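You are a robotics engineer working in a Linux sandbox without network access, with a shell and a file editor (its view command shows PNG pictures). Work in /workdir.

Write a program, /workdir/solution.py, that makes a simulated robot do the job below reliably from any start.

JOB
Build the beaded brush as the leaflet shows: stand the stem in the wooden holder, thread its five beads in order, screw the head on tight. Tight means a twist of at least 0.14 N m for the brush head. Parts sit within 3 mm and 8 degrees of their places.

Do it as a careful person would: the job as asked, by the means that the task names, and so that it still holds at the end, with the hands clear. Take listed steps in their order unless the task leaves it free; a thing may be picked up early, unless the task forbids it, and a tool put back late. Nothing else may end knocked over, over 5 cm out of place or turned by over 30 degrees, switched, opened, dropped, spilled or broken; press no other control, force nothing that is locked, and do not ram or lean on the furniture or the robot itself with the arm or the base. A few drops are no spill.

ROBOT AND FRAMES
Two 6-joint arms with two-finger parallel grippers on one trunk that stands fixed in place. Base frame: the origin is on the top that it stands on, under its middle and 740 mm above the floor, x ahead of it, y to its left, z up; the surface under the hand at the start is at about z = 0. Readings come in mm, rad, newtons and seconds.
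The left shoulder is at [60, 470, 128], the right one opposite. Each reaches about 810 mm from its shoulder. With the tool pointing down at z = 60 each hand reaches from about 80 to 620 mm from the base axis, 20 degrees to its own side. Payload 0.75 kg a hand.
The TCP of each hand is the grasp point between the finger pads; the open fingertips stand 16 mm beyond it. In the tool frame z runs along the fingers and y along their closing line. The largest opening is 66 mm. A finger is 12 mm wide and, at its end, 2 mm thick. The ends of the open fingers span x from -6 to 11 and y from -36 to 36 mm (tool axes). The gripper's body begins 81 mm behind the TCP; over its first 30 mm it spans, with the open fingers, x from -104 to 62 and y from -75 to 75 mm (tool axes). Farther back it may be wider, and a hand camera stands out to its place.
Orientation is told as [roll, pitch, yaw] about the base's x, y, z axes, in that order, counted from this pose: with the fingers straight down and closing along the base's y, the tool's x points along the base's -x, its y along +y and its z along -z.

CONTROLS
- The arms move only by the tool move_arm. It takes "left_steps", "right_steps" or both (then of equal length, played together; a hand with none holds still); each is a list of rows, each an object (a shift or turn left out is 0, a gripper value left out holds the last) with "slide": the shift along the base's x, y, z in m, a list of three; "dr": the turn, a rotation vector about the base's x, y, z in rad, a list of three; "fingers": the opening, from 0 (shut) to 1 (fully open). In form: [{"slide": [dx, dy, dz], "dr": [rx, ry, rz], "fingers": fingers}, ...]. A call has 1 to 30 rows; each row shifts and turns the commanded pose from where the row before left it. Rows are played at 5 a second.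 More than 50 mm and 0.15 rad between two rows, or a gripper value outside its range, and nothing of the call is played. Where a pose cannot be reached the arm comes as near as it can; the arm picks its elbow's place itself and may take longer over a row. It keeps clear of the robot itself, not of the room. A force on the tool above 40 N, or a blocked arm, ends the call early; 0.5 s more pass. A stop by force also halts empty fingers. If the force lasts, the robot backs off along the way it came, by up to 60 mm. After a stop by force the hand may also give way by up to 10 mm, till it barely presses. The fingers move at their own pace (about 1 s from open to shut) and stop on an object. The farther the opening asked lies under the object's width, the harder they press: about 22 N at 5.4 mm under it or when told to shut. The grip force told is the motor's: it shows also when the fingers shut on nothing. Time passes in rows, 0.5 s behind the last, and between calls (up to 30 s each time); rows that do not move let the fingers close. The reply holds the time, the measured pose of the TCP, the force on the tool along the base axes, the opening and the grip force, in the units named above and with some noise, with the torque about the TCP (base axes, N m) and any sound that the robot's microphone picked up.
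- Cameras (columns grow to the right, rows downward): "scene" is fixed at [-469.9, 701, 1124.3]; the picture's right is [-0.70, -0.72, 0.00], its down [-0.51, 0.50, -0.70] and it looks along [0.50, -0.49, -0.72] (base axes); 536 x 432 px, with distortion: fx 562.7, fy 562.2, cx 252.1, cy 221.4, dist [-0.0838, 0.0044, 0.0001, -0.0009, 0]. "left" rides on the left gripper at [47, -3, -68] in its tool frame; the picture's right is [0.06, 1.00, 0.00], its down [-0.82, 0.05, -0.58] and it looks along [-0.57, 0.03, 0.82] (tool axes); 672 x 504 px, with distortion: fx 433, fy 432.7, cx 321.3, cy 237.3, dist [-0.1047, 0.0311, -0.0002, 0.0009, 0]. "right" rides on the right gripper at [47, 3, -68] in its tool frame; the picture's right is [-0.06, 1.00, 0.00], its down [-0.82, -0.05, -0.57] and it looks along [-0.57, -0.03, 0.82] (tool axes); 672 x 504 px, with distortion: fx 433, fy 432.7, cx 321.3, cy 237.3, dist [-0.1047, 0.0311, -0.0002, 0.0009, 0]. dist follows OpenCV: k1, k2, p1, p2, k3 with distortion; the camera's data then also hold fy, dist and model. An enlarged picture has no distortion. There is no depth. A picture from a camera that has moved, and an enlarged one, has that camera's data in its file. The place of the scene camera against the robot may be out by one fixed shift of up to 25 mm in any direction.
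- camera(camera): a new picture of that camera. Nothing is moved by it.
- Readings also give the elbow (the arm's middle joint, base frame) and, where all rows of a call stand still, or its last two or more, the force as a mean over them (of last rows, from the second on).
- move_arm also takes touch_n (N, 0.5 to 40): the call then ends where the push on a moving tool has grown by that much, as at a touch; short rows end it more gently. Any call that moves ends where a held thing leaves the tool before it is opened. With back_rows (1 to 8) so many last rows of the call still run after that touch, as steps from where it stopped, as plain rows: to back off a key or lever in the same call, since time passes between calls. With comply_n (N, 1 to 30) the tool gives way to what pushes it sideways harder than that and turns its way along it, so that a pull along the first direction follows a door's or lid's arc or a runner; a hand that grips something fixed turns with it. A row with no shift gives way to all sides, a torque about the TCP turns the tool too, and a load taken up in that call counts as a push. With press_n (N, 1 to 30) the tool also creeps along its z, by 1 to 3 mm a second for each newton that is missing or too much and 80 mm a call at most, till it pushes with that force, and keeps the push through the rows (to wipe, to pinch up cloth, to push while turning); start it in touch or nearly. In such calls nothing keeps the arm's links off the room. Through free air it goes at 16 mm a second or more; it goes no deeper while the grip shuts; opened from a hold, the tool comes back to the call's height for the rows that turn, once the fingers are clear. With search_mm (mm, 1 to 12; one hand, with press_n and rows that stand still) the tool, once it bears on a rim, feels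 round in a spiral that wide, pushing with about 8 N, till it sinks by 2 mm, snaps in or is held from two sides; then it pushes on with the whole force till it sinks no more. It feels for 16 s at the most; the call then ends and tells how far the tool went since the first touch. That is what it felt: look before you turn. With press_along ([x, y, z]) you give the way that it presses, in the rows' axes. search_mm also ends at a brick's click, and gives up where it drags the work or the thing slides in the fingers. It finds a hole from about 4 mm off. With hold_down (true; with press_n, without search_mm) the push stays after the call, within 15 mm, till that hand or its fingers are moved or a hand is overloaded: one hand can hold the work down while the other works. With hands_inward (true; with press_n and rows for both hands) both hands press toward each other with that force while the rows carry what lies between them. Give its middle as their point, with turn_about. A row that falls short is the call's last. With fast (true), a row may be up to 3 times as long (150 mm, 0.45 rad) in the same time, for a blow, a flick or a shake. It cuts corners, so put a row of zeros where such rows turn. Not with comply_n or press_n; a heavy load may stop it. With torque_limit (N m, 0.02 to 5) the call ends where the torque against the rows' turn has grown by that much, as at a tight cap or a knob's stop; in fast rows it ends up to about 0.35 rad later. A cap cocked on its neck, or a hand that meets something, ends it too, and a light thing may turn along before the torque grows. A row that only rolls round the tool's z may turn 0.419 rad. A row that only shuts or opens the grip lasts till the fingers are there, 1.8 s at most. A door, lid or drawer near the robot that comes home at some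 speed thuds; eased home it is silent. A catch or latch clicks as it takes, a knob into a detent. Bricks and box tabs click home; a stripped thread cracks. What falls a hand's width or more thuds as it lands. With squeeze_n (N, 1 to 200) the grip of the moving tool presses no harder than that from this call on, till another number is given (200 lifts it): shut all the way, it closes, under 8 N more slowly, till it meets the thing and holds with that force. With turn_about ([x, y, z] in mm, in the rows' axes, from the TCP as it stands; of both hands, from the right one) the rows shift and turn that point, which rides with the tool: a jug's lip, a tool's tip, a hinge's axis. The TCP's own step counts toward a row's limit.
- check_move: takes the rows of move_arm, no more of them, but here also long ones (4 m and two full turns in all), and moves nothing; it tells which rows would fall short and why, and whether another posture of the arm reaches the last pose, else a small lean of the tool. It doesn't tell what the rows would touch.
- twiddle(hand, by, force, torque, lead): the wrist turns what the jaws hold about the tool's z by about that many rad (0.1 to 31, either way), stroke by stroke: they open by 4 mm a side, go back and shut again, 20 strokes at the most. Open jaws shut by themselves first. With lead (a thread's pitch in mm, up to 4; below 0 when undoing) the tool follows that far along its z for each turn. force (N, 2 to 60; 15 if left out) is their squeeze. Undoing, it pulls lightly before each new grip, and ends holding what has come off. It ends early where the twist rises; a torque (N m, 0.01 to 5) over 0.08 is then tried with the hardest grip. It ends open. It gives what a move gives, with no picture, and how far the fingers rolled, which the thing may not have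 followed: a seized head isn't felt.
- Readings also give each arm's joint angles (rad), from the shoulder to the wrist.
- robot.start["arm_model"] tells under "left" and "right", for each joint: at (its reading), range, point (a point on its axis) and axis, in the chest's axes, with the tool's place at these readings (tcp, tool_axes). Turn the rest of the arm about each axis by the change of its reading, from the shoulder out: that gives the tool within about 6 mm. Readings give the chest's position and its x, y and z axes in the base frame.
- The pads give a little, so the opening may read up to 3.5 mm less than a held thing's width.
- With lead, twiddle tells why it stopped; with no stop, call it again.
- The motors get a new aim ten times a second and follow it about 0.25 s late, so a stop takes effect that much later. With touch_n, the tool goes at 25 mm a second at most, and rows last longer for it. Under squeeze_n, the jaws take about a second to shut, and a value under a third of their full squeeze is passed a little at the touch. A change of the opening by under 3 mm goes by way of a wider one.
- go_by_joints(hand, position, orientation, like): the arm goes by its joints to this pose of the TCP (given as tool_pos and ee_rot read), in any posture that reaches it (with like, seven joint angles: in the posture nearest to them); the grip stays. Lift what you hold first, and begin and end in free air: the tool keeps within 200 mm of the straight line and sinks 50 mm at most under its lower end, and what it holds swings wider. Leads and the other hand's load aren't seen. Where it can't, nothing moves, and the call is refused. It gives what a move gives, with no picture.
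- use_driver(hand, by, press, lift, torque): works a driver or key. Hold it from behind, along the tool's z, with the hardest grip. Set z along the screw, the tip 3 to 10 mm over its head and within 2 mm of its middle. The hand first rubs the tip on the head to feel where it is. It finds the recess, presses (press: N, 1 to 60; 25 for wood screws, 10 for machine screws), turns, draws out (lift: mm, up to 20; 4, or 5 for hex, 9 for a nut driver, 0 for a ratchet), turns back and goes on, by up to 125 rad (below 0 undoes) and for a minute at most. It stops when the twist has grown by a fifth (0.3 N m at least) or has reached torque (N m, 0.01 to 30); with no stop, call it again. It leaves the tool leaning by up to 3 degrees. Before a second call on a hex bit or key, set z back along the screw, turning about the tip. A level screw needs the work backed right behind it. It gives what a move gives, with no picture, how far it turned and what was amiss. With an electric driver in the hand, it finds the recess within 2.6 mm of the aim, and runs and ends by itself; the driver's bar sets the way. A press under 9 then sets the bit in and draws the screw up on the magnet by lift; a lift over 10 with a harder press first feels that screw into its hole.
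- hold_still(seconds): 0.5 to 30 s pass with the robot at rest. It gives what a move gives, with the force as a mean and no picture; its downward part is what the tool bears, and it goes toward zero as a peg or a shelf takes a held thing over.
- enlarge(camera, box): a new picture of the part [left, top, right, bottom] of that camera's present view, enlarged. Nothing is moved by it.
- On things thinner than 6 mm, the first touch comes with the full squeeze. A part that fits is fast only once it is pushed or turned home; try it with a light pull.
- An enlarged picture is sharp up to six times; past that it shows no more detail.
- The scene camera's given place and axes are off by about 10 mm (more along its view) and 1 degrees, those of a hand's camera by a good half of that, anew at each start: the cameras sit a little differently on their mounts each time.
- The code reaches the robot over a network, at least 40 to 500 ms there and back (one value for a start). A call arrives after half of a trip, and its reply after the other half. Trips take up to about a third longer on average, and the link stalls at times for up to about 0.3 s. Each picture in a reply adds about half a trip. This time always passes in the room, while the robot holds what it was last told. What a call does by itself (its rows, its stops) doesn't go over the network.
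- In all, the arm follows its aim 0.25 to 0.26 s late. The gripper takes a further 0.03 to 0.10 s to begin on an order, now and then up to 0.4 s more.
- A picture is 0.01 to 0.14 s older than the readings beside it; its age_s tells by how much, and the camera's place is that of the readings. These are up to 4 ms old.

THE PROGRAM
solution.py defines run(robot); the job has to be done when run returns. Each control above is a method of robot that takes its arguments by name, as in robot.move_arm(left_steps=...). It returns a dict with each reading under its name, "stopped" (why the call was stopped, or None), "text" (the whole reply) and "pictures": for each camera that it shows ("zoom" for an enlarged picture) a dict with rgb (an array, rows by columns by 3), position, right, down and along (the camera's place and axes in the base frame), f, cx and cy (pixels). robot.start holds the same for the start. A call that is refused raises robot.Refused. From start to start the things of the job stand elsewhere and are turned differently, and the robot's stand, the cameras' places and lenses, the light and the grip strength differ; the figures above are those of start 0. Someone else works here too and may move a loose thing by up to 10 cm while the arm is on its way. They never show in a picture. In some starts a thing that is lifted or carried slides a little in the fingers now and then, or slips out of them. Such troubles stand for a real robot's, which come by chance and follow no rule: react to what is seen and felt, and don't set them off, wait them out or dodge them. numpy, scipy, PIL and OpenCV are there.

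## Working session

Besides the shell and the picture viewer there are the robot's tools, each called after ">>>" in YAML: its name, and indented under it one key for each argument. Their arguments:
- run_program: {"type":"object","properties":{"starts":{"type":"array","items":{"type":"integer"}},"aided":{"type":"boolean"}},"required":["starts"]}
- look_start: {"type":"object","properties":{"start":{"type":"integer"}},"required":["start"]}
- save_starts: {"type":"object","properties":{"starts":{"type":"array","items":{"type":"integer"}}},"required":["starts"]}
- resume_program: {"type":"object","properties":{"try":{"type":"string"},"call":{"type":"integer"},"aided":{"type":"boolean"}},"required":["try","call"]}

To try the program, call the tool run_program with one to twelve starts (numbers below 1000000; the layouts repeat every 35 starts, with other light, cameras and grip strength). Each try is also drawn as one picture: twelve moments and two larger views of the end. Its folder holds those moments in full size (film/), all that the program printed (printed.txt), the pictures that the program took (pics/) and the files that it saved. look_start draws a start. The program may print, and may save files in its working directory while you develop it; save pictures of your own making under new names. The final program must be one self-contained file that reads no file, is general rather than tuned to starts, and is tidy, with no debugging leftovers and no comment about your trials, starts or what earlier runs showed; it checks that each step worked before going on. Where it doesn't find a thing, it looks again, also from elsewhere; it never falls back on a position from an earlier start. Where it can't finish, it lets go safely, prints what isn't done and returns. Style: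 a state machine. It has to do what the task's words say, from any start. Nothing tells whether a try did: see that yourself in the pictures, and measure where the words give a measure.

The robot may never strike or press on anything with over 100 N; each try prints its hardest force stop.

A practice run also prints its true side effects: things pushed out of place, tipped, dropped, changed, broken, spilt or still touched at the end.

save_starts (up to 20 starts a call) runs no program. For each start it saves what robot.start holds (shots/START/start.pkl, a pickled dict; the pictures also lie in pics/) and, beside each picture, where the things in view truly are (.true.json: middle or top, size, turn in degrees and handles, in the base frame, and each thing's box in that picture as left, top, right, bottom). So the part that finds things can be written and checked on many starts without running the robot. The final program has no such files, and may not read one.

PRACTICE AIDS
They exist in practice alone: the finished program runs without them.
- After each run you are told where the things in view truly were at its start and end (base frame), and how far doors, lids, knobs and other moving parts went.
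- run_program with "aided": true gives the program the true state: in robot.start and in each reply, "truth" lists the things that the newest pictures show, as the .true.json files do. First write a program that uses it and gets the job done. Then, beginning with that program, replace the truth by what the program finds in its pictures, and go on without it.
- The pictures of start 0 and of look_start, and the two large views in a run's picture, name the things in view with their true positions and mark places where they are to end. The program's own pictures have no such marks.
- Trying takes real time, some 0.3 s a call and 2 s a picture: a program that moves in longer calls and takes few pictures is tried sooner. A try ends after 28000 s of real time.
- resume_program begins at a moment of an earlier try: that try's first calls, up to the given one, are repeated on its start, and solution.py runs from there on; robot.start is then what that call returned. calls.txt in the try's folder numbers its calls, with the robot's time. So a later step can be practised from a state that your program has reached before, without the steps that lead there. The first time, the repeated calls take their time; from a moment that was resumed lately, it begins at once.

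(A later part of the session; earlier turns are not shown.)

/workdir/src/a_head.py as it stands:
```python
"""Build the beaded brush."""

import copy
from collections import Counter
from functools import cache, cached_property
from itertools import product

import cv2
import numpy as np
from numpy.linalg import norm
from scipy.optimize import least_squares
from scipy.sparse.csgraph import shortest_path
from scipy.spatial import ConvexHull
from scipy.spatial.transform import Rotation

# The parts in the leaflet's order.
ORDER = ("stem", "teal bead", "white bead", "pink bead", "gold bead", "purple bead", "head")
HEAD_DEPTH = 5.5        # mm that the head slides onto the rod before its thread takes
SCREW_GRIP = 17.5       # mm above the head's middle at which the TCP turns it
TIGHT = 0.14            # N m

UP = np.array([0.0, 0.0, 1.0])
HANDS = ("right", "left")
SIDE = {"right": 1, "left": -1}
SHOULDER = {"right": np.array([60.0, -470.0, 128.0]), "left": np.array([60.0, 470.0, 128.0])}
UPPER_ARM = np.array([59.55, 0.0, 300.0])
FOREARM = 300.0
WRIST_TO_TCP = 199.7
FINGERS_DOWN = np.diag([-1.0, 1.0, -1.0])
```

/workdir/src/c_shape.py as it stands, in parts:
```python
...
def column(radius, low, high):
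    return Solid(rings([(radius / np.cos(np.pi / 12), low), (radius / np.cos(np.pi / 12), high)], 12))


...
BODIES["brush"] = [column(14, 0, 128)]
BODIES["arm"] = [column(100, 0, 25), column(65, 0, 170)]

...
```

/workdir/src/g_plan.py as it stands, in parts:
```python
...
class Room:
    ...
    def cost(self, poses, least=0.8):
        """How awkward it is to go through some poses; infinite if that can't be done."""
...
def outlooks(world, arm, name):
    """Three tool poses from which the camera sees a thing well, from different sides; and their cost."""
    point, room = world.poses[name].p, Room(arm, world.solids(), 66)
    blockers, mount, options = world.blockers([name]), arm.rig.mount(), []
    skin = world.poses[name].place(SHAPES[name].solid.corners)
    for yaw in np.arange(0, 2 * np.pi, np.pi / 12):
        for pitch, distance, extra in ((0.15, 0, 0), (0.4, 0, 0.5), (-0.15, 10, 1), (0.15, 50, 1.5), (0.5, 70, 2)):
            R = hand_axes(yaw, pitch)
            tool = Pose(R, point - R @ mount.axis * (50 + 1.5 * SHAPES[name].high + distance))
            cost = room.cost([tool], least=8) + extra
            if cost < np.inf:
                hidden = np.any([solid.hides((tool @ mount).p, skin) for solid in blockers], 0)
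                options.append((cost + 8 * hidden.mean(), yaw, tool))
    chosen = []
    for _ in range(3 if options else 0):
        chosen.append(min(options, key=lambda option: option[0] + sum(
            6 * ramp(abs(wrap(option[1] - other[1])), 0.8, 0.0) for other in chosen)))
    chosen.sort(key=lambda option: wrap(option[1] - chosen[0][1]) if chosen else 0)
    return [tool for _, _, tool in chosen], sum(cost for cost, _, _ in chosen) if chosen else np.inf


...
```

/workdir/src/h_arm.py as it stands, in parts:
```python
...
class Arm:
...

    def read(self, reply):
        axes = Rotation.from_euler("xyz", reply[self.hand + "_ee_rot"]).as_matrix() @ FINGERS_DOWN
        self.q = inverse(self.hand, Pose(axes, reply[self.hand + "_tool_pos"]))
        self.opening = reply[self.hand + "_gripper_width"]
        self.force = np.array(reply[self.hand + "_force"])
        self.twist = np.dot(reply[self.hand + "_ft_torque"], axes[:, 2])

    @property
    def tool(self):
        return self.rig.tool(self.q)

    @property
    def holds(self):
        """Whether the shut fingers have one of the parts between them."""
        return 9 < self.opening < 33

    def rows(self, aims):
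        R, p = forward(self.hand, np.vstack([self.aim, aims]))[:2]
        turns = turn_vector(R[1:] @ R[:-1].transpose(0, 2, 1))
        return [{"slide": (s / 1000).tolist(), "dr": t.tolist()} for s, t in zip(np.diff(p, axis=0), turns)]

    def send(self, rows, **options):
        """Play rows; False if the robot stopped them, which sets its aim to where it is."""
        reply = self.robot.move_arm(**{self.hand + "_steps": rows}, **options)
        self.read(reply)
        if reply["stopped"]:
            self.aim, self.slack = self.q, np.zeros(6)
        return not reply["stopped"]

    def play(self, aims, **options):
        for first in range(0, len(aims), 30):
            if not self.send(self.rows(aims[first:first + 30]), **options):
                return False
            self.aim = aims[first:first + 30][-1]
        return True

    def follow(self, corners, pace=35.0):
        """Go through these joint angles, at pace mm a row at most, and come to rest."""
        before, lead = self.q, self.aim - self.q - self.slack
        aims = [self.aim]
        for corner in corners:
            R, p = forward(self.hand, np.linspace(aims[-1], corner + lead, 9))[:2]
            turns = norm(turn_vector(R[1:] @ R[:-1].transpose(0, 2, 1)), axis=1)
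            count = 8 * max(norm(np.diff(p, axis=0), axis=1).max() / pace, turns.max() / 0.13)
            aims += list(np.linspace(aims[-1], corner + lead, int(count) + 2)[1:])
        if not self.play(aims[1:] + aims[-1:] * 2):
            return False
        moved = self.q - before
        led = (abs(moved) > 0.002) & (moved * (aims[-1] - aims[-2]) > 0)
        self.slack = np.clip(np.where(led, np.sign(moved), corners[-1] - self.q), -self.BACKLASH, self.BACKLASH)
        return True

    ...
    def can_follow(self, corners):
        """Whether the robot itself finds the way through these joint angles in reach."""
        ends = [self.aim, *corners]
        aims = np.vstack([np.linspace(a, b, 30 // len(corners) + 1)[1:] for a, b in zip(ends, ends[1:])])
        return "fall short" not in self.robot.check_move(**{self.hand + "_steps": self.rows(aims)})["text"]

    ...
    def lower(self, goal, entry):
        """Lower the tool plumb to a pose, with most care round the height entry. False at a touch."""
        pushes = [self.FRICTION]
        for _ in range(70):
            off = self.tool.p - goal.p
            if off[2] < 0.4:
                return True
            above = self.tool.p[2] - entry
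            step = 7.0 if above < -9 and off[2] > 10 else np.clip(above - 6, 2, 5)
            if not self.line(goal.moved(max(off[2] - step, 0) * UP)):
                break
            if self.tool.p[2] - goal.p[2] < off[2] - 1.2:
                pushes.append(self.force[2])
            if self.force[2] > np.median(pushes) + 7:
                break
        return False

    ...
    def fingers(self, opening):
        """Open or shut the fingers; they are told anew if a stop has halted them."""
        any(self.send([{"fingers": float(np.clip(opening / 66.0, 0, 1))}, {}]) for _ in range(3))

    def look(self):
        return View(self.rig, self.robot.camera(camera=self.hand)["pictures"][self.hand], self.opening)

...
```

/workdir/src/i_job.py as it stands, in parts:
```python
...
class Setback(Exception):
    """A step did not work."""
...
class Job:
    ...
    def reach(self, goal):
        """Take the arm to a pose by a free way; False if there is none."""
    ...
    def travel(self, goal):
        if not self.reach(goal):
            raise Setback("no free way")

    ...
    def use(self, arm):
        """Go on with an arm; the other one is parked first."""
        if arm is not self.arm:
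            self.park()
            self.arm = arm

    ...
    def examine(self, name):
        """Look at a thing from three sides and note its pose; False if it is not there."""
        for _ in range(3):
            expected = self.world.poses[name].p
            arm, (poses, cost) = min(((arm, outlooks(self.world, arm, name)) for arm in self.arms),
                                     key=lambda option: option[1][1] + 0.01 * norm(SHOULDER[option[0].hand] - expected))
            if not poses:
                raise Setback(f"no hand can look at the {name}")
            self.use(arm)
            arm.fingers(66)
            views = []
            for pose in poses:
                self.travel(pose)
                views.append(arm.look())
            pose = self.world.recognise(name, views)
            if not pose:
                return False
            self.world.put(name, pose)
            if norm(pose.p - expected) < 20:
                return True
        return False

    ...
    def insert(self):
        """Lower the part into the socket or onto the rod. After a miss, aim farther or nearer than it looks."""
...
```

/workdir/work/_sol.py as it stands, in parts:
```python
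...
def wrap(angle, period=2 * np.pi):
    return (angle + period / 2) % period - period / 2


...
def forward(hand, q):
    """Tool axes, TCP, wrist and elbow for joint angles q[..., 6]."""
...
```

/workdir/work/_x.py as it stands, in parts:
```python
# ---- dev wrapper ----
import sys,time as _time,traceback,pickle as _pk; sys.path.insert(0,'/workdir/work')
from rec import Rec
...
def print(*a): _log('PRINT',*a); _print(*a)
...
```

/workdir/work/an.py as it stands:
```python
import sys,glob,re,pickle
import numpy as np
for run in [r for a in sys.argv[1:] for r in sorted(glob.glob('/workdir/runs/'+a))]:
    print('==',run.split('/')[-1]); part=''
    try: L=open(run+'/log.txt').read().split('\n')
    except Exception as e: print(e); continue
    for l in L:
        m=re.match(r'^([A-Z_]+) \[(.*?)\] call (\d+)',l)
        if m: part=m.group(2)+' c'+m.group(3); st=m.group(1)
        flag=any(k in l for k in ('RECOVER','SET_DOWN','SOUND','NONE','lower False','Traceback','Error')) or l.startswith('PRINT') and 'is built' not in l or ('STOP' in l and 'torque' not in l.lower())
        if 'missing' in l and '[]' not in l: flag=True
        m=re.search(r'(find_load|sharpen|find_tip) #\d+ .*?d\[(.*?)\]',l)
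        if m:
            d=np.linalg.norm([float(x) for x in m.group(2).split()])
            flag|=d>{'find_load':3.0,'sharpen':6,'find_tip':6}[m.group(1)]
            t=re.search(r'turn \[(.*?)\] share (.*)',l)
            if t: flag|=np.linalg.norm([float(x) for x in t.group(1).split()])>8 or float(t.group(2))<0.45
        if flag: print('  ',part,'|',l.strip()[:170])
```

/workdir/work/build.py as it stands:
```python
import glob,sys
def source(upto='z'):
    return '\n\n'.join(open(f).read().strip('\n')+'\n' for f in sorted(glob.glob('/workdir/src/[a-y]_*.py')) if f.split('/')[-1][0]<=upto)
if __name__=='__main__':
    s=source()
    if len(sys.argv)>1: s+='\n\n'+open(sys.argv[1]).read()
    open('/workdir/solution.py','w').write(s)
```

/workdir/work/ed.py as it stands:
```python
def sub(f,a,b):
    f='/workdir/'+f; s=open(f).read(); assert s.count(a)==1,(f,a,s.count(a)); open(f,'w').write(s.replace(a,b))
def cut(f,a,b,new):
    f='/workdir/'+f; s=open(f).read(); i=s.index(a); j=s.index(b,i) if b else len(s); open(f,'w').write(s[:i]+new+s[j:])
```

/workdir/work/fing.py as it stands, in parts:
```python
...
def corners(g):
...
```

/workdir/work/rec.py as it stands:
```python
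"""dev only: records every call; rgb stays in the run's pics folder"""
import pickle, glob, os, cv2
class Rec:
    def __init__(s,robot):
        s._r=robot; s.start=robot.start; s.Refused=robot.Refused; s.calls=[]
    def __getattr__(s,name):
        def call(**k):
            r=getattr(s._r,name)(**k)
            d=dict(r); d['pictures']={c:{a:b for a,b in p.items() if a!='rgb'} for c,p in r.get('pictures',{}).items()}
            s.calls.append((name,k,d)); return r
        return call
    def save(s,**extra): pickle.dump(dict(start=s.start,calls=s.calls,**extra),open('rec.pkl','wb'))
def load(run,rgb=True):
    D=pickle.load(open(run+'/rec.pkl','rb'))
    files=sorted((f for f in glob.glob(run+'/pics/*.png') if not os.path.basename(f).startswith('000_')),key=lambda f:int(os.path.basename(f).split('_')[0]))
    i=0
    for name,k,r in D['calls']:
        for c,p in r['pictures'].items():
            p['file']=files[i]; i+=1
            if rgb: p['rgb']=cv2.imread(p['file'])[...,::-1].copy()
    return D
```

```bash
cd /workdir && export OMP_NUM_THREADS=1 OPENBLAS_NUM_THREADS=1; cat > /tmp/e.py <<'E'
import sys; sys.path.insert(0,'/workdir/work')
from ed import *
f='src/h_arm.py'
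sub(f,'''        """Play rows; False if the robot stopped them, which sets its aim to where it is."""
        reply = self.robot.move_arm(**{self.hand + "_steps": rows}, **options)
        self.read(reply)
        if reply["stopped"]:
            self.aim, self.slack = self.q, np.zeros(6)
        return not reply["stopped"]
''','''        """Play rows; False if they were stopped or fell short, which sets the aim to where the arm is."""
        reply = self.robot.move_arm(**{self.hand + "_steps": rows}, **options)
        self.read(reply)
        if self.stopped or "out of reach" in reply["text"]:
            self.aim, self.slack = self.q, np.zeros(6)
            return False
        return True
''')
sub(f,'''        self.opening = reply[self.hand + "_gripper_width"]
''','''        self.stopped = reply.get("stopped")
        self.opening = reply[self.hand + "_gripper_width"]
''')
sub(f,'''    def rows(self, aims):''','''    @property
    def lead(self):
        """How far the aim has to lead the joints, apart from their friction."""
        return self.aim - self.q - self.slack

    def rows(self, aims):''')
sub(f,'''        before, lead = self.q, self.aim - self.q - self.slack
        aims = [self.aim]
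        for corner in corners:
            R, p = forward(self.hand, np.linspace(aims[-1], corner + lead, 9))[:2]''','''        before, aims = self.q, [self.aim]
        for corner in corners + self.lead:
            R, p = forward(self.hand, np.linspace(aims[-1], corner, 9))[:2]''')
sub(f,'''            aims += list(np.linspace(aims[-1], corner + lead, int(count) + 2)[1:])
        if not self.play(aims[1:] + aims[-1:] * 2):
            return False''','''            aims += list(np.linspace(aims[-1], corner, int(count) + 2)[1:])
        if not self.play(aims[1:] + aims[-1:] * 2):
            return not self.stopped and abs(corners[-1] - self.q).max() < 0.06''')
sub(f,'''        ends = [self.aim, *corners]''','''        ends = [self.aim, *corners + self.lead]''')
f='src/c_shape.py'
sub(f,'''[column(100, 0, 25), column(65, 0, 170)]''','''[column(98, 0, 130), column(65, 0, 170)]''')
f='src/g_plan.py'
sub(f,'''    """Three tool poses from which the camera sees a thing well, from different sides; and their cost."""''','''    """Tool poses from which the camera sees a thing well, from different sides; and the cost of the first three."""''')
sub(f,'''    for _ in range(3 if options else 0):''','''    for _ in range(9 if options else 0):''')
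sub(f,'''    chosen.sort(key=lambda option: wrap(option[1] - chosen[0][1]) if chosen else 0)
    return [tool for _, _, tool in chosen], sum(cost for cost, _, _ in chosen) if chosen else np.inf''','''    chosen[:3] = sorted(chosen[:3], key=lambda option: wrap(option[1] - chosen[0][1]))
    return [tool for _, _, tool in chosen], sum(cost for cost, _, _ in chosen[:3]) if chosen else np.inf''')
f='src/i_job.py'
sub(f,'''            if not poses:
                raise Setback(f"no hand can look at the {name}")
            self.use(arm)
            arm.fingers(66)
            views = []
            for pose in poses:
                self.travel(pose)
                views.append(arm.look())
''','''            self.use(arm)
            arm.fingers(66)
            views = list(islice((arm.look() for pose in poses if self.reach(pose)), 3))
            if len(views) < 2:
                raise Setback(f"no hand can look at the {name}")
''')
sub('src/a_head.py','import product','import islice, product')
E
python3 /tmp/e.py; cat work/t18.py
```

```text
from S import *
import multiprocessing as mp
class FA:
    def __init__(s,rig): s.rig=rig; s.hand=rig.hand; s.q=rig.joints(Pose(hand_axes(0),[220,-470*SIDE[rig.hand],290]))
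def world(n):
    f='cache/w%d.pkl'%n
    if not os.path.exists(f):
        rigs,views,T,off,P=calibrated(n); W=World(); W.take_stock(views,[]); pickle.dump((rigs,{k:(p.R,p.p) for k,p in W.poses.items()},T,off),open(f,'wb'))
    rigs,ps,T,off=pickle.load(open(f,'rb')); W=World(); W.poses={k:Pose(*v) for k,v in ps.items()}
    W.poses['holder']=Pose(about(2,np.pi/2),W.poses['holder'].p)
    return rigs,W,T,off
def one(n):
    rigs,W,T,off=world(n); arms=[FA(r) for r in rigs.values()]; t=time.time(); out='%2d '%n; fitted=[]
    err=[norm((W.poses[k].place([0,0,44*(k=='stem')])-off-T[TN.get(k,k)]['centre'])) if k in W.poses else 99 for k in W.LOOSE if TN.get(k,k) in T]
    out+='e%.0f(%s) '%(max(err),W.LOOSE[np.argmax(err)][:4])
    for name in ORDER:
        ol=[outlooks(W,a,name)[1] for a in arms]
        G=grips(W,arms,name); out+=" [%.0f]"%norm((W.poses[name].p-W.poses["holder"].p)[:2])
        if not G: out+=' NONE'
        else:
            g=G[0]; direct=Seat(name,W.poses["holder"]).best_spin(g.arm,W.solids([name]),g.hold,g.opening)[0]<99; room=Room(g.arm,W.solids([name]),g.opening)
            gap=room.gaps([room.joints(p) for p in [g.tool,*backed_off(g.tool)]])[:,1:].min()
            r=Room(g.arm,W.solids(),g.opening).route(backed_off(g.tool)[-1])
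            out+=' %s%s%.1f/%.0f%s%s'%(g.arm.hand[0],'' if direct else 'RELAY',np.arccos(-g.hold.axis[2]),gap,'' if r else 'NOROUTE','' if min(ol)<99 else 'NOLOOK')
        s=Seat(name,W.poses['holder']); W.poses[name]=s.part(np.pi/2,-s.depth); fitted.append(name)
    rr=[Turning(W,a,W.poses['head'].p+17.5*UP).span for a in arms]
    return out+' roll %s t%.0f'%([None if r is None else round(r[0]-r[1],1).item() for r in rr],time.time()-t)
if __name__=='__main__':
    with mp.Pool(2) as p:
        for o in p.imap(one,[int(a) for a in sys.argv[1:]] or range(35)): print(o)
```

```bash
cd /workdir/work && export OMP_NUM_THREADS=1 OPENBLAS_NUM_THREADS=1; timeout 570 python3 t18.py 18 19 27 29 33 16 7 11 12 2>&1 | cut -c1-220
```

```text
18 e6(head)  [182] r0.5/7 [81] l0.6/10 [96] l0.4/24 [327] l0.4/30 [421] l0.4/16 [89] r0.4/20 [273] r0.4/30 roll [5.6, 0.0] t11
19 e4(stem)  [193] r0.5/7 [177] r0.6/30 [259] l0.6/17 [270] l0.6/24 [96] l0.4/19 [346] l0.4/29 [84] r0.4/30 roll [5.6, 0.0] t13
27 e2(blac)  [184] r0.5/7 [153] l0.6/23 [114] r0.4/27 [227] l0.4/27 [74] r0.4/15 [173] r0.4/20 [86] l0.8/5 roll [5.6, 0.0] t12
29 e4(head)  [201] l0.5/7 [82] r0.6/18 [252] l0.4/30 [232] l0.4/27 [179] r0.4/15 [113] l0.4/29 [142] r0.4/30 roll [5.6, 5.6] t15
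33 e2(blac)  [201] r0.5/7 [362] l0.6/30 [141] r0.4/27 [387] l0.4/23 [390] l0.4/30 [179] r0.4/18 [136] lRELAY2.1/7 roll [5.6, 0.0] t8
16 e3(stem)  [217] r0.5/7 [102] l0.6/24 [136] r0.4/29 [401] l0.4/30 [188] r0.4/30 [267] l0.4/30 [92] r0.4/30 roll [5.6, 0.0] t14
 7 e3(teal)  [190] l0.5/7 [376] l0.6/30 [96] l0.4/26 [80] l0.4/13 [268] l0.4/30 [93] r0.4/28 [137] r0.4/30 roll [5.6, 5.6] t17
11 e3(gold)  [105] r0.5/7 [77] r0.6/18 [292] l0.4/8 [102] l0.4/26 [162] l0.4/17 [384] l0.4/30 [179] l0.4/22 roll [0.0, 5.6] t16
12 e3(stem)  [184] r0.5/7 [86] r0.6/29 [142] r0.4/30 [310] l0.6/7 [372] l0.4/22 [110] r0.4/13 [74] l0.4/26 roll [5.6, 0.0] t17
```

```bash
cd /workdir/work && export OMP_NUM_THREADS=1 OPENBLAS_NUM_THREADS=1; cat t41.py; grep -n -A40 'INSPECT \[pink' ../runs/030_start56/log.txt | cut -c1-220 | head -50
```

```text
from S import *
import S
rows=[]
for run in [r for a in sys.argv[1:] for r in sorted(glob.glob('/workdir/runs/'+a))]:
    idx=cases(run,'find_tip')+cases(run,'sharpen'); D=S._D[run]
    for i in sorted(idx):
        c=D['cases'][i]
        if c['out'] is None or i+1>=len(D['cases']) or D['cases'][i+1]['f']!='find_load' or (c['f']=='sharpen' and c['args'][0]!='holder'): continue
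        c2=D['cases'][i+1]; call=c2['call']-1; r=D['calls'][call][2]
        if 'truth' not in r: continue
        T=truth(r); part=c['part']; hold=Pose(*c2['out'][0][1:])
        v=c2['args'][1][0]; hand=v[1]; rig=Rig(hand,D['start']); rig.errors,rig.fingertips,rig.gains=c2['rigs'][hand]
        p=next(iter(r['pictures'].values())); q=inverse(hand,rig.told_camera(p)@rig.told_mount.inverse()); tool=rig.tool(q)
        P=tool@hold; name=TN.get(part,part)
        if name not in T: continue
        last=[truth(x[2]) for x in D['calls'][-200:] if 'truth' in x[2] and x[2]['pictures']]; st=np.mean([t['brush stem']['centre'] for t in last if 'brush stem' in t],0)
        mouth=c['out'] if part!='stem' else c['out'][2]+[0,0,12]
        est=P.place([0,0,44*(part=='stem')])-mouth; tru=np.array(T[name]['centre'])-[*np.round(st[:2],-1),134 if part!='stem' else 24]
        e=tru-est; s=unit((mouth-(tool@rig.mount()).p)*[1,1,0]); slant=np.arctan2(-hold.axis[0],-hold.axis[2])
        rows.append((slant,e@s,e@np.cross(UP,s),e[2],run[-11:],i,part,hand,T[name].get('tilt')))
rows.sort(key=lambda r:r[0])
for part in ('stem','bead','head'):
    for lo,hi in ((-2,.3),(.3,.5),(.5,.7),(.7,3)):
        a=np.array([r[1:4] for r in rows if part in r[6] and lo<=r[0]<hi])
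        if len(a): print(part,lo,hi,len(a),'mean',a.mean(0),'std',a.std(0),'max',abs(a).max(0))
for r in rows:
    if np.hypot(r[1],r[2])>1.4: print('%.2f  %.1f %.1f %.1f'%r[:4],*r[4:])
73:INSPECT [pink bead left] call 252 t 21
74-    recognise #29 pink bead [136.   42.4   9.3] tilt 0 yaw -166 edges 0.50
75-    truth [138.0, 40.0, 10.0] tilt 0 yaw 148.0 open 65.7 twist -0.04
76-PLAN [pink bead left] call 262 t 25
77-    grips #30 114 right slant 0.40 open 41
78-APPROACH [pink bead right] call 269 t 26
79-    sharpen #31 pink bead d[-3.3 -7.  -5.4] tilt 0 edges 0.51
80-    truth [138.0, 40.0, 10.0] tilt 0 yaw 148.0 open 41.1 twist 0.05
81-GRASP [pink bead right] call 280 t 27
82-CARRY [pink bead right] call 283 t 27
83-    find_load #32 d[ 1.8  0.  -1.7] turn [-0.1 -0.5  0.1] share 0.70
84-    find_load #33 d[-0.  -0.   0.1] turn [-0.1  0.1  0. ] share 0.66
85-ALIGN [pink bead right] call 288 t 27
86-    find_tip #34 d[-1.5  1.4 -3.4]
87-INSERT [pink bead right] call 292 t 27
88-    find_load #35 d[ 0. -0. -0.] turn [ 0.1  0.  -0. ] share 0.68
89-    lower False 14:0.8/2 11:0.5/3 10:0.1/5 7:0.3/5 3:2.1/-4 2:1.3/4 -1:1.8/6 -1:1.6/8 -1:0.4/7 -1:0.5/11 -1:0.6/12 -1:0.2/14
90-    find_load #36 d[ 0. -0. -0.] turn [0.  0.1 0. ] share 0.67
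91-PRINT pink bead: it did not go in
92-    truth [230.0, -49.0, 143.0] tilt 1 yaw 165.0 open 21.6 twist -0.06
93-CARRY [pink bead right] call 308 t 28
94-    find_load #37 d[ 0. -0. -0.] turn [-0.  0.  0.] share 0.68
95-    find_load #38 d[ 0.1  0.  -0. ] turn [ 0. -0. -0.] share 0.61
96-ALIGN [pink bead right] call 312 t 28
97-    find_tip #39 d[ 1.7  0.1 -0.8]
98-INSERT [pink bead right] call 316 t 28
99-    find_load #40 d[ 0. -0. -0.] turn [ 0.   0.1 -0. ] share 0.63
100-    lower False 18:2.0/6 13:0.9/3 8:0.7/5 6:0.8/5 4:0.4/6 1:0.4/6 0:2.1/8 -0:0.9/10 0:0.9/14
101-    find_load #41 d[-0.  0. -0.] turn [-0. -0.  0.] share 0.63
102-PRINT pink bead: it did not go in
103-    truth [228.0, -46.0, 143.0] tilt 0 yaw -135.0 open 21.6 twist -0.03
104-CARRY [pink bead right] call 329 t 28
105-    find_load #42 d[-0. -0.  0.] turn [0. 0. 0.] share 0.63
106-    find_load #43 d[ 0. -0. -0.] turn [ 0.   0.  -0.1] share 0.66
107-ALIGN [pink bead right] call 333 t 29
108-    find_tip #44 d[-0.6 -0.4  0.4]
109-INSERT [pink bead right] call 337 t 29
110-    find_load #45 d[-0.  0.  0.] turn [-0.  -0.1  0. ] share 0.65
111-    lower True 17:1.9/5 13:0.2/3 6:0.3/3 4:0.8/4 3:0.7/5 0:0.9/5 -2:0.7/2 -3:0.6/6 -5:0.7/5 -7:0.2/4 -9:0.2/5 -11:0.4/6 -18:0.9/5 -25:0.5/5 -32:0.1/5 -40:0.4/5 -46:0.5/5 -53:0.5/5 -55:0.3/5 -56:0.5/1
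112-    find_load #46 d[ 0. -0. -0.] turn [-11.5  -0.  -27.7] share 0.64
113-    truth [229.0, -49.0, 87.0] tilt 1 yaw -165.0 open 21.6 twist -0.07
```

```bash
cd /workdir/work && export OMP_NUM_THREADS=1 OPENBLAS_NUM_THREADS=1; python3 t41.py '030*'; python3 - <<'E'
import glob,re,numpy as np
E=[]
for run in sorted(glob.glob('/workdir/runs/030_*')):
    L=open(run+'/log.txt').read().split('\n')
    for i,l in enumerate(L):
        if l.strip().startswith('lower'):
            s=[(float(a),float(b),float(c)) for a,b,c in re.findall(r'(-?\d+):([\d.]+)/(-?\d+)',l)]
            k=[j for j,x in enumerate(s) if x[0]<=0]
            if k: E.append((s[k[0]-1][1],s[k[0]][1],len(s)))
E=np.array(E); print(E[:,0]); print(E[:,1]); print(E[:,2].mean())
E
```

```text
stem 0.3 0.5 6 mean [ 1.73  0.22 -0.59] std [0.6  0.28 0.48] max [2.69 0.52 1.03]
bead -2 0.3 1 mean [ 0.39 -0.47 -0.4 ] std [0. 0. 0.] max [0.39 0.47 0.4 ]
bead 0.3 0.5 24 mean [-0.09  0.13  0.02] std [0.49 0.29 0.43] max [0.93 0.78 1.09]
bead 0.5 0.7 5 mean [-0.16 -0.41 -0.26] std [0.53 0.3  0.59] max [0.93 0.69 1.16]
head 0.3 0.5 5 mean [-0.42  0.04  0.69] std [0.69 0.65 0.72] max [1.5  1.08 1.9 ]
0.40  -1.5 -0.6 1.9 030_start51 61 head right 0
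0.45  1.4 0.3 -0.1 030_start44 7 stem right 2
0.46  2.0 0.4 -0.9 030_start55 7 stem right 2
0.46  1.4 0.2 -1.0 030_start51 7 stem right 2
0.47  2.1 0.3 -0.7 030_start48 7 stem right 3
0.47  2.7 0.5 -1.0 030_start56 7 stem right 2
[0.8 0.5 0.5 0.7 0.2 0.4 0.9 0.3 0.9 0.7 0.9 0.2 0.  1.5 0.4 0.9 1.1 0.4
 0.9 0.9 0.2 1.2 0.9 1.  0.6 0.8 0.3 0.3 0.1 1.6 0.4 1.  0.8 0.7 0.8 1.3
 0.4 0.7 0.7 0.4 0.4]
[0.7 0.6 0.7 0.3 0.1 0.2 0.4 0.7 0.9 1.3 1.  0.6 0.8 1.4 0.2 0.4 0.7 0.7
 0.6 1.  0.4 0.6 0.6 1.  1.1 0.4 0.7 0.4 0.3 0.9 1.  0.5 0.3 1.7 0.3 1.8
 2.1 0.9 0.3 0.9 0.5]
18.390243902439025
```

```bash
cd /workdir && cat > /tmp/e.py <<'E'
import sys; sys.path.insert(0,'/workdir/work')
from ed import *
f='src/h_arm.py'
sub(f,'''            step = 7.0 if above < -9 and off[2] > 10 else np.clip(above - 6, 2, 5)
''','''            step = 7.0 if above < -9 and off[2] > 10 else np.clip(above - 6, 2, 5)
            if 0.5 < above < 4.5 and norm(off[:2]) > 1.2:
                step = 0.6
''')
E
python3 /tmp/e.py; python3 work/build.py work/dev.py
```

```text
(no output)
```

>>> run_program:
  starts: [53,57,59,60,61,64]
  aided: true

```text
start 53: the program ran to its end; ended at 826 s after 561 calls; force stops 0; side effects: none; picture: runs/032_start53/film.png
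truly, at the start (base frame, mm): brush stem middle [190.0, -227.0, 68.0], turned -107.0 degrees; teal bead middle [265.0, 23.0, 9.0], turned 88.0 degrees; white bead middle [150.0, 6.0, 7.0], turned 34.0 degrees; pink bead middle [57.0, 228.0, 10.0], turned 91.0 degrees; gold bead middle [180.0, 368.0, 6.0], turned 29.0 degrees; purple bead middle [277.0, -126.0, 9.0], turned -58.0 degrees; brush head middle [284.0, -319.0, 35.0], turned -136.0 degrees; leaflet middle [511.0, -50.0, 133.0], turned -95.0 degrees; orange bead middle [245.0, 210.0, 19.0], turned -90.0 degrees; parts board middle [220.0, 160.0, 9.0], turned -90.0 degrees; black bead middle [195.0, 185.0, 17.0], turned -90.0 degrees; parts board middle [182.0, -256.0, 12.0], turned -107.0 degrees
truly, at the end (base frame, mm): brush stem middle [230.0, -50.0, 72.0], turned -92.0 degrees; teal bead middle [230.0, -51.0, 55.0], turned 131.0 degrees; white bead middle [230.0, -50.0, 70.0], turned 58.0 degrees; pink bead middle [230.0, -50.0, 87.0], turned 57.0 degrees; gold bead middle [230.0, -50.0, 103.0], turned -153.0 degrees; purple bead middle [229.0, -50.0, 118.0], turned -109.0 degrees; brush head middle [230.0, -50.0, 161.0], turned 169.0 degrees; parts board middle [181.0, -257.0, 12.0], turned -107.0 degrees; orange bead middle [245.0, 210.0, 19.0], turned -90.0 degrees; black bead middle [195.0, 185.0, 17.0], turned -90.0 degrees; parts board middle [220.0, 160.0, 9.0], turned -90.0 degrees
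The brush is built.

start 57: the program ran to its end; ended at 777 s after 574 calls; force stops 0; side effects: none; picture: runs/032_start57/film.png
truly, at the start (base frame, mm): brush stem middle [262.0, -188.0, 68.0], turned -87.0 degrees; teal bead middle [140.0, -47.0, 9.0], turned 15.0 degrees; white bead middle [18.0, 312.0, 7.0], turned -7.0 degrees; pink bead middle [311.0, -22.0, 10.0], turned 47.0 degrees; purple bead middle [268.0, 36.0, 19.0], turned 21.0 degrees; brush head middle [121.0, -104.0, 35.0], turned 178.0 degrees; leaflet middle [474.0, -67.0, 133.0], turned -95.0 degrees; orange bead middle [258.0, 182.0, 19.0], turned -93.0 degrees; parts board middle [230.0, 133.0, 9.0], turned -93.0 degrees; parts board middle [264.0, -218.0, 12.0], turned -87.0 degrees; black bead middle [207.0, 159.0, 17.0], turned -93.0 degrees
truly, at the end (base frame, mm): brush stem middle [230.0, -50.0, 72.0], turned -150.0 degrees; teal bead middle [230.0, -50.0, 55.0], turned 32.0 degrees; white bead middle [230.0, -50.0, 70.0], turned -92.0 degrees; pink bead middle [230.0, -50.0, 87.0], turned 74.0 degrees; gold bead middle [230.0, -49.0, 103.0], turned -149.0 degrees; purple bead middle [230.0, -49.0, 118.0], turned -17.0 degrees; brush head middle [230.0, -50.0, 161.0], turned 137.0 degrees; parts board middle [263.0, -218.0, 12.0], turned -86.0 degrees; orange bead middle [258.0, 182.0, 19.0], turned -93.0 degrees; black bead middle [207.0, 159.0, 17.0], turned -93.0 degrees; parts board middle [230.0, 133.0, 9.0], turned -93.0 degrees
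The brush is built.

start 59: the program ran to its end; ended at 754 s after 560 calls; force stops 0; side effects: none; picture: runs/032_start59/film.png
truly, at the start (base frame, mm): brush stem middle [280.0, -166.0, 68.0], turned -92.0 degrees; teal bead middle [128.0, -41.0, 9.0], turned 9.0 degrees; white bead middle [300.0, -77.0, 7.0], turned 77.0 degrees; pink bead middle [60.0, 70.0, 10.0], turned -128.0 degrees; gold bead middle [107.0, 173.0, 6.0], turned -86.0 degrees; purple bead middle [74.0, 297.0, 9.0], turned -99.0 degrees; brush head middle [192.0, 57.0, 35.0], turned -77.0 degrees; leaflet middle [466.0, -107.0, 133.0], turned -100.0 degrees; parts board middle [278.0, -196.0, 12.0], turned -92.0 degrees; orange bead middle [245.0, 260.0, 19.0], turned -90.0 degrees; parts board middle [220.0, 210.0, 9.0], turned -90.0 degrees; black bead middle [195.0, 235.0, 17.0], turned -90.0 degrees
truly, at the end (base frame, mm): brush stem middle [230.0, 0.0, 72.0], turned 26.0 degrees; teal bead middle [230.0, 0.0, 55.0], turned -3.0 degrees; white bead middle [230.0, 0.0, 70.0], turned 56.0 degrees; pink bead middle [230.0, 0.0, 87.0], turned -55.0 degrees; gold bead middle [230.0, 0.0, 103.0], turned -58.0 degrees; purple bead middle [230.0, 0.0, 118.0], turned 106.0 degrees; brush head middle [230.0, 0.0, 161.0], turned -109.0 degrees; orange bead middle [245.0, 260.0, 19.0], turned -90.0 degrees; black bead middle [195.0, 235.0, 17.0], turned -90.0 degrees; parts board middle [220.0, 210.0, 9.0], turned -90.0 degrees; parts board middle [278.0, -197.0, 12.0], turned -92.0 degrees
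The brush is built.

start 60: the program ran to its end; ended at 774 s after 574 calls; force stops 0; side effects: none; picture: runs/032_start60/film.png
truly, at the start (base frame, mm): brush stem middle [231.0, -239.0, 68.0], turned -67.0 degrees; teal bead middle [470.0, 90.0, 9.0], turned 109.0 degrees; white bead middle [339.0, -32.0, 7.0], turned 76.0 degrees; pink bead middle [110.0, -43.0, 10.0], turned -133.0 degrees; gold bead middle [410.0, -220.0, 6.0], turned 127.0 degrees; purple bead middle [183.0, -153.0, 9.0], turned 111.0 degrees; brush head middle [230.0, -35.0, 35.0], turned -170.0 degrees; parts board middle [270.0, 110.0, 9.0], turned -90.0 degrees; orange bead middle [295.0, 160.0, 19.0], turned -90.0 degrees; black bead middle [245.0, 135.0, 17.0], turned -90.0 degrees; parts board middle [243.0, -267.0, 12.0], turned -67.0 degrees; leaflet middle [563.0, -167.0, 133.0], turned -84.0 degrees
truly, at the end (base frame, mm): brush stem middle [280.0, -100.0, 72.0], turned 91.0 degrees; teal bead middle [279.0, -100.0, 55.0], turned 121.0 degrees; white bead middle [279.0, -100.0, 70.0], turned -10.0 degrees; pink bead middle [280.0, -101.0, 87.0], turned 135.0 degrees; gold bead middle [280.0, -101.0, 103.0], turned 101.0 degrees; purple bead middle [280.0, -101.0, 118.0], turned 167.0 degrees; brush head middle [280.0, -100.0, 161.0], turned -166.0 degrees; parts board middle [243.0, -267.0, 12.0], turned -67.0 degrees; orange bead middle [295.0, 160.0, 19.0], turned -90.0 degrees; black bead middle [245.0, 135.0, 17.0], turned -90.0 degrees
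The brush is built.

start 61: the program ran to its end; ended at 742 s after 577 calls; force stops 0; side effects: none; picture: runs/032_start61/film.png
truly, at the start (base frame, mm): brush stem middle [315.0, -253.0, 68.0], turned -90.0 degrees; teal bead middle [125.0, -114.0, 9.0], turned -108.0 degrees; white bead middle [99.0, -48.0, 7.0], turned -111.0 degrees; pink bead middle [171.0, 224.0, 10.0], turned -6.0 degrees; gold bead middle [166.0, 16.0, 6.0], turned -17.0 degrees; purple bead middle [370.0, -30.0, 9.0], turned 86.0 degrees; brush head middle [204.0, -180.0, 35.0], turned -25.0 degrees; parts board middle [315.0, -283.0, 12.0], turned -90.0 degrees; orange bead middle [320.0, 150.0, 19.0], turned -80.0 degrees; black bead middle [275.0, 117.0, 17.0], turned -80.0 degrees
truly, at the end (base frame, mm): brush stem middle [280.0, -100.0, 72.0], turned 149.0 degrees; teal bead middle [280.0, -100.0, 55.0], turned -88.0 degrees; white bead middle [280.0, -100.0, 70.0], turned -171.0 degrees; pink bead middle [280.0, -100.0, 87.0], turned 103.0 degrees; gold bead middle [280.0, -101.0, 103.0], turned -68.0 degrees; purple bead middle [280.0, -101.0, 118.0], turned 25.0 degrees; brush head middle [280.0, -100.0, 161.0], turned -46.0 degrees; parts board middle [315.0, -283.0, 12.0], turned -89.0 degrees; orange bead middle [320.0, 150.0, 19.0], turned -80.0 degrees
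The brush is built.

start 64: the program ran to its end; ended at 772 s after 571 calls; force stops 0; side effects: none; picture: runs/032_start64/film.png
truly, at the start (base frame, mm): brush stem middle [59.0, -159.0, 68.0], turned -68.0 degrees; teal bead middle [262.0, 14.0, 9.0], turned 117.0 degrees; white bead middle [8.0, 179.0, 7.0], turned 0.0 degrees; pink bead middle [-23.0, 105.0, 10.0], turned -116.0 degrees; gold bead middle [73.0, 141.0, 6.0], turned -85.0 degrees; purple bead middle [92.0, 67.0, 9.0], turned -76.0 degrees; brush head middle [243.0, -127.0, 35.0], turned -78.0 degrees; leaflet middle [433.0, -121.0, 133.0], turned -93.0 degrees; orange bead middle [195.0, 260.0, 19.0], turned -90.0 degrees; parts board middle [170.0, 210.0, 9.0], turned -90.0 degrees; black bead middle [145.0, 235.0, 17.0], turned -90.0 degrees; parts board middle [70.0, -187.0, 12.0], turned -68.0 degrees
truly, at the end (base frame, mm): brush stem middle [180.0, 0.0, 72.0], turned -32.0 degrees; teal bead middle [180.0, 0.0, 55.0], turned 130.0 degrees; white bead middle [180.0, 0.0, 70.0], turned -27.0 degrees; pink bead middle [180.0, 0.0, 87.0], turned -137.0 degrees; gold bead middle [180.0, 0.0, 103.0], turned -165.0 degrees; purple bead middle [180.0, 0.0, 118.0], turned -37.0 degrees; brush head middle [180.0, 0.0, 161.0], turned -91.0 degrees; orange bead middle [195.0, 260.0, 19.0], turned -90.0 degrees; black bead middle [145.0, 235.0, 17.0], turned -90.0 degrees; parts board middle [170.0, 210.0, 9.0], turned -90.0 degrees; parts board middle [70.0, -184.0, 12.0], turned -68.0 degrees
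The brush is built.
```

```bash
cd /workdir; sed -i 's/flag|=np.linalg.norm(\[float(x) for x in t.group(1).split()\])>8 or float(t.group(2))<0.45/flag|=(np.linalg.norm([float(x) for x in t.group(1).split()])>8 and not prev.strip().startswith("lower")) or float(t.group(2))<(0.5 if "bead" in part else 0.33)/' work/an.py; sed -i "s/^        if flag: print.*/        if flag and not ('lower False' in l and part.startswith('head')): print('  ',part,'|',l.strip()[:170])\n        prev=l/" work/an.py; python3 work/an.py '032*' | cut -c1-200; for r in runs/032*; do grep -c '^STROKE' $r/log.txt; grep -A1 '^TIGHTEN' $r/log.txt | tail -1; done
```

```text
== 032_start53
   head right c476 | find_load #60 d[2.9 0.  6.9] turn [ 0.6  0.  -0.2] share 0.49
== 032_start57
== 032_start59
   pink bead left c287 | find_tip #34 d[ 0.7  6.9 -0.3]
== 032_start60
   gold bead right c364 | find_load #43 d[ 0.2  0.1 -0. ] turn [ 0.2 -0.1  0.1] share 0.48
== 032_start61
== 032_start64
   stem left c68 | sharpen #4 stem d[-2.3  6.8  2.2] tilt 1 edges 0.61
   white bead left c221 | find_tip #25 d[-1.7  6.  -0.6]
   white bead left c225 | find_load #27 d[-2.5  0.8  5. ] turn [-16.1 -17.8 -77. ] share 0.63
   gold bead right c366 | find_load #44 d[1.  0.  3.4] turn [0.3 0.8 0.1] share 0.56
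4
    truth [230.0, -50.0, 163.0] tilt 0 yaw -144.0 open 28.6 twist -0.28
4
    truth [230.0, -50.0, 163.0] tilt 0 yaw -178.0 open 28.3 twist -0.25
4
    truth [230.0, 0.0, 163.0] tilt 0 yaw -59.0 open 28.5 twist -0.29
4
    truth [280.0, -100.0, 163.0] tilt 0 yaw -126.0 open 28.5 twist -0.26
4
    truth [280.0, -100.0, 163.0] tilt 0 yaw 3.0 open 28.5 twist -0.29
4
    truth [180.0, 0.0, 163.0] tilt 0 yaw -46.0 open 28.3 twist -0.25
```

View /workdir/runs/032_start64/film.png

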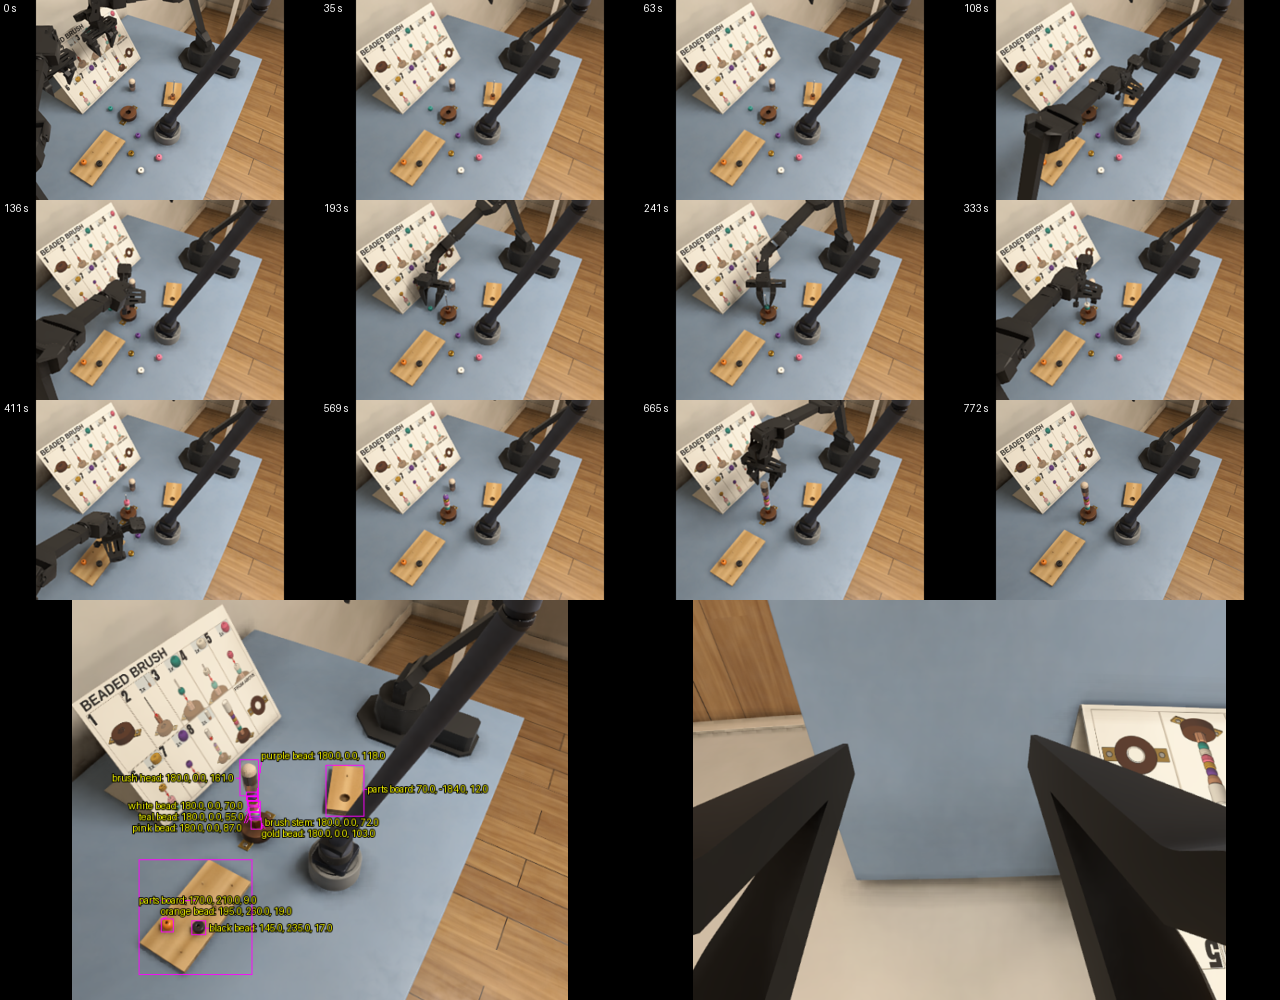

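```bash
cd /workdir && grep -A20 'INSPECT \[white' runs/032_start64/log.txt | cut -c1-250;  grep -A24 'INSPECT \[head' runs/032_start53/log.txt | cut -c1-250
```

```text
INSPECT [white bead right] call 187 t 16
    recognise #20 white bead [  8.4 182.5   4.8] tilt 0 yaw 111 edges 0.47
    truth [8.0, 179.0, 7.0] tilt 0 yaw 0.0 open 65.8 twist -0.02
PLAN [white bead left] call 199 t 17
    grips #21 200 left slant 0.40 open 40
APPROACH [white bead left] call 203 t 19
    sharpen #22 white bead d[-1.7  1.7 -1.1] tilt 1 edges 0.57
    truth [8.0, 179.0, 7.0] tilt 0 yaw 0.0 open 40.3 twist 0.03
GRASP [white bead left] call 214 t 19
CARRY [white bead left] call 217 t 19
    find_load #23 d[-0.2  0.2 -0.5] turn [ 0.9 -1.  -0.1] share 0.62
    find_load #24 d[ 0.3  0.  -0.1] turn [0.3 0.  0.3] share 0.59
ALIGN [white bead left] call 221 t 19
    find_tip #25 d[-1.7  6.  -0.6]
INSERT [white bead left] call 225 t 19
    find_load #26 d[ 0.1 -0.  -0.2] turn [0.  0.1 0.3] share 0.65
    lower True 19:0.8/4 17:1.4/2 13:2.4/4 8:1.0/4 7:0.7/4 6:0.3/5 4:0.5/5 2:0.4/5 -0:0.9/4 -2:0.4/4 -7:1.1/-2 -9:0.9/3 -14:0.2/4 -21:0.2/5 -28:1.0/3 -34:0.4/4 -41:0.5/5 -50:0.8/3 -55:0.3/4 -63:0.5/4 -65:1.0/4 -68:1.1/4 -69:0.8/1 -69:1.2/2 -69:0.8/4
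    find_load #27 d[-2.5  0.8  5. ] turn [-16.1 -17.8 -77. ] share 0.63
    truth [181.0, -1.0, 71.0] tilt 2 yaw -21.0 open 20.7 twist 0.06
RELEASE [white bead left] call 253 t 20
    sharpen #28 white bead d[ 0.4 -0.4  0.7] tilt 0 edges 0.56
INSPECT [head right] call 449 t 30
    recognise #56 head [ 279.6 -322.1   33.4] tilt 0 yaw 83 edges 0.47
    truth [284.0, -319.0, 35.0] tilt 0 yaw -136.0 open 66.0 twist -0.00
PLAN [head right] call 459 t 31
    grips #57 528 right slant 0.40 open 45
APPROACH [head right] call 463 t 33
    sharpen #58 head d[ 0.3  0.9 -1.8] tilt 1 edges 0.51
    truth [284.0, -319.0, 35.0] tilt 0 yaw -136.0 open 45.0 twist -0.08
GRASP [head right] call 473 t 33
CARRY [head right] call 476 t 33
    find_load #59 d[ 1.3 -0.1 -0.2] turn [-0.2  0.1 -0.1] share 0.43
    find_load #60 d[2.9 0.  6.9] turn [ 0.6  0.  -0.2] share 0.49
ALIGN [head right] call 480 t 34
    find_tip #61 d[-0.  -0.2  0.2]
INSERT [head right] call 484 t 34
    find_load #62 d[ 0.   0.1 -0.2] turn [ 0.1 -0.4 -0.1] share 0.45
    lower True 17:1.5/6 12:1.0/4 6:1.2/6 5:0.6/5 2:1.0/4 -1:0.4/6 -4:0.9/4 -6:0.4/4 -6:1.1/5
    find_load #63 d[0.  0.  0.1] turn [-0.1  0.6 -0.1] share 0.46
    truth [230.0, -49.0, 163.0] tilt 0 yaw -144.0 open 28.6 twist 0.04
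RELEASE [head right] call 496 t 34
    sharpen #64 head d[ 0.8  0.8 -0.3] tilt 0 edges 0.54
    truth [230.0, -50.0, 163.0] tilt 0 yaw -144.0 open 44.6 twist 0.03
REACH_HEAD [head right] call 501 t 34
    sharpen #65 head d[0.6 0.9 0.4] tilt 1 edges 0.55
    truth [230.0, -50.0, 163.0] tilt 0 yaw -144.0 open 65.6 twist 0.01
```

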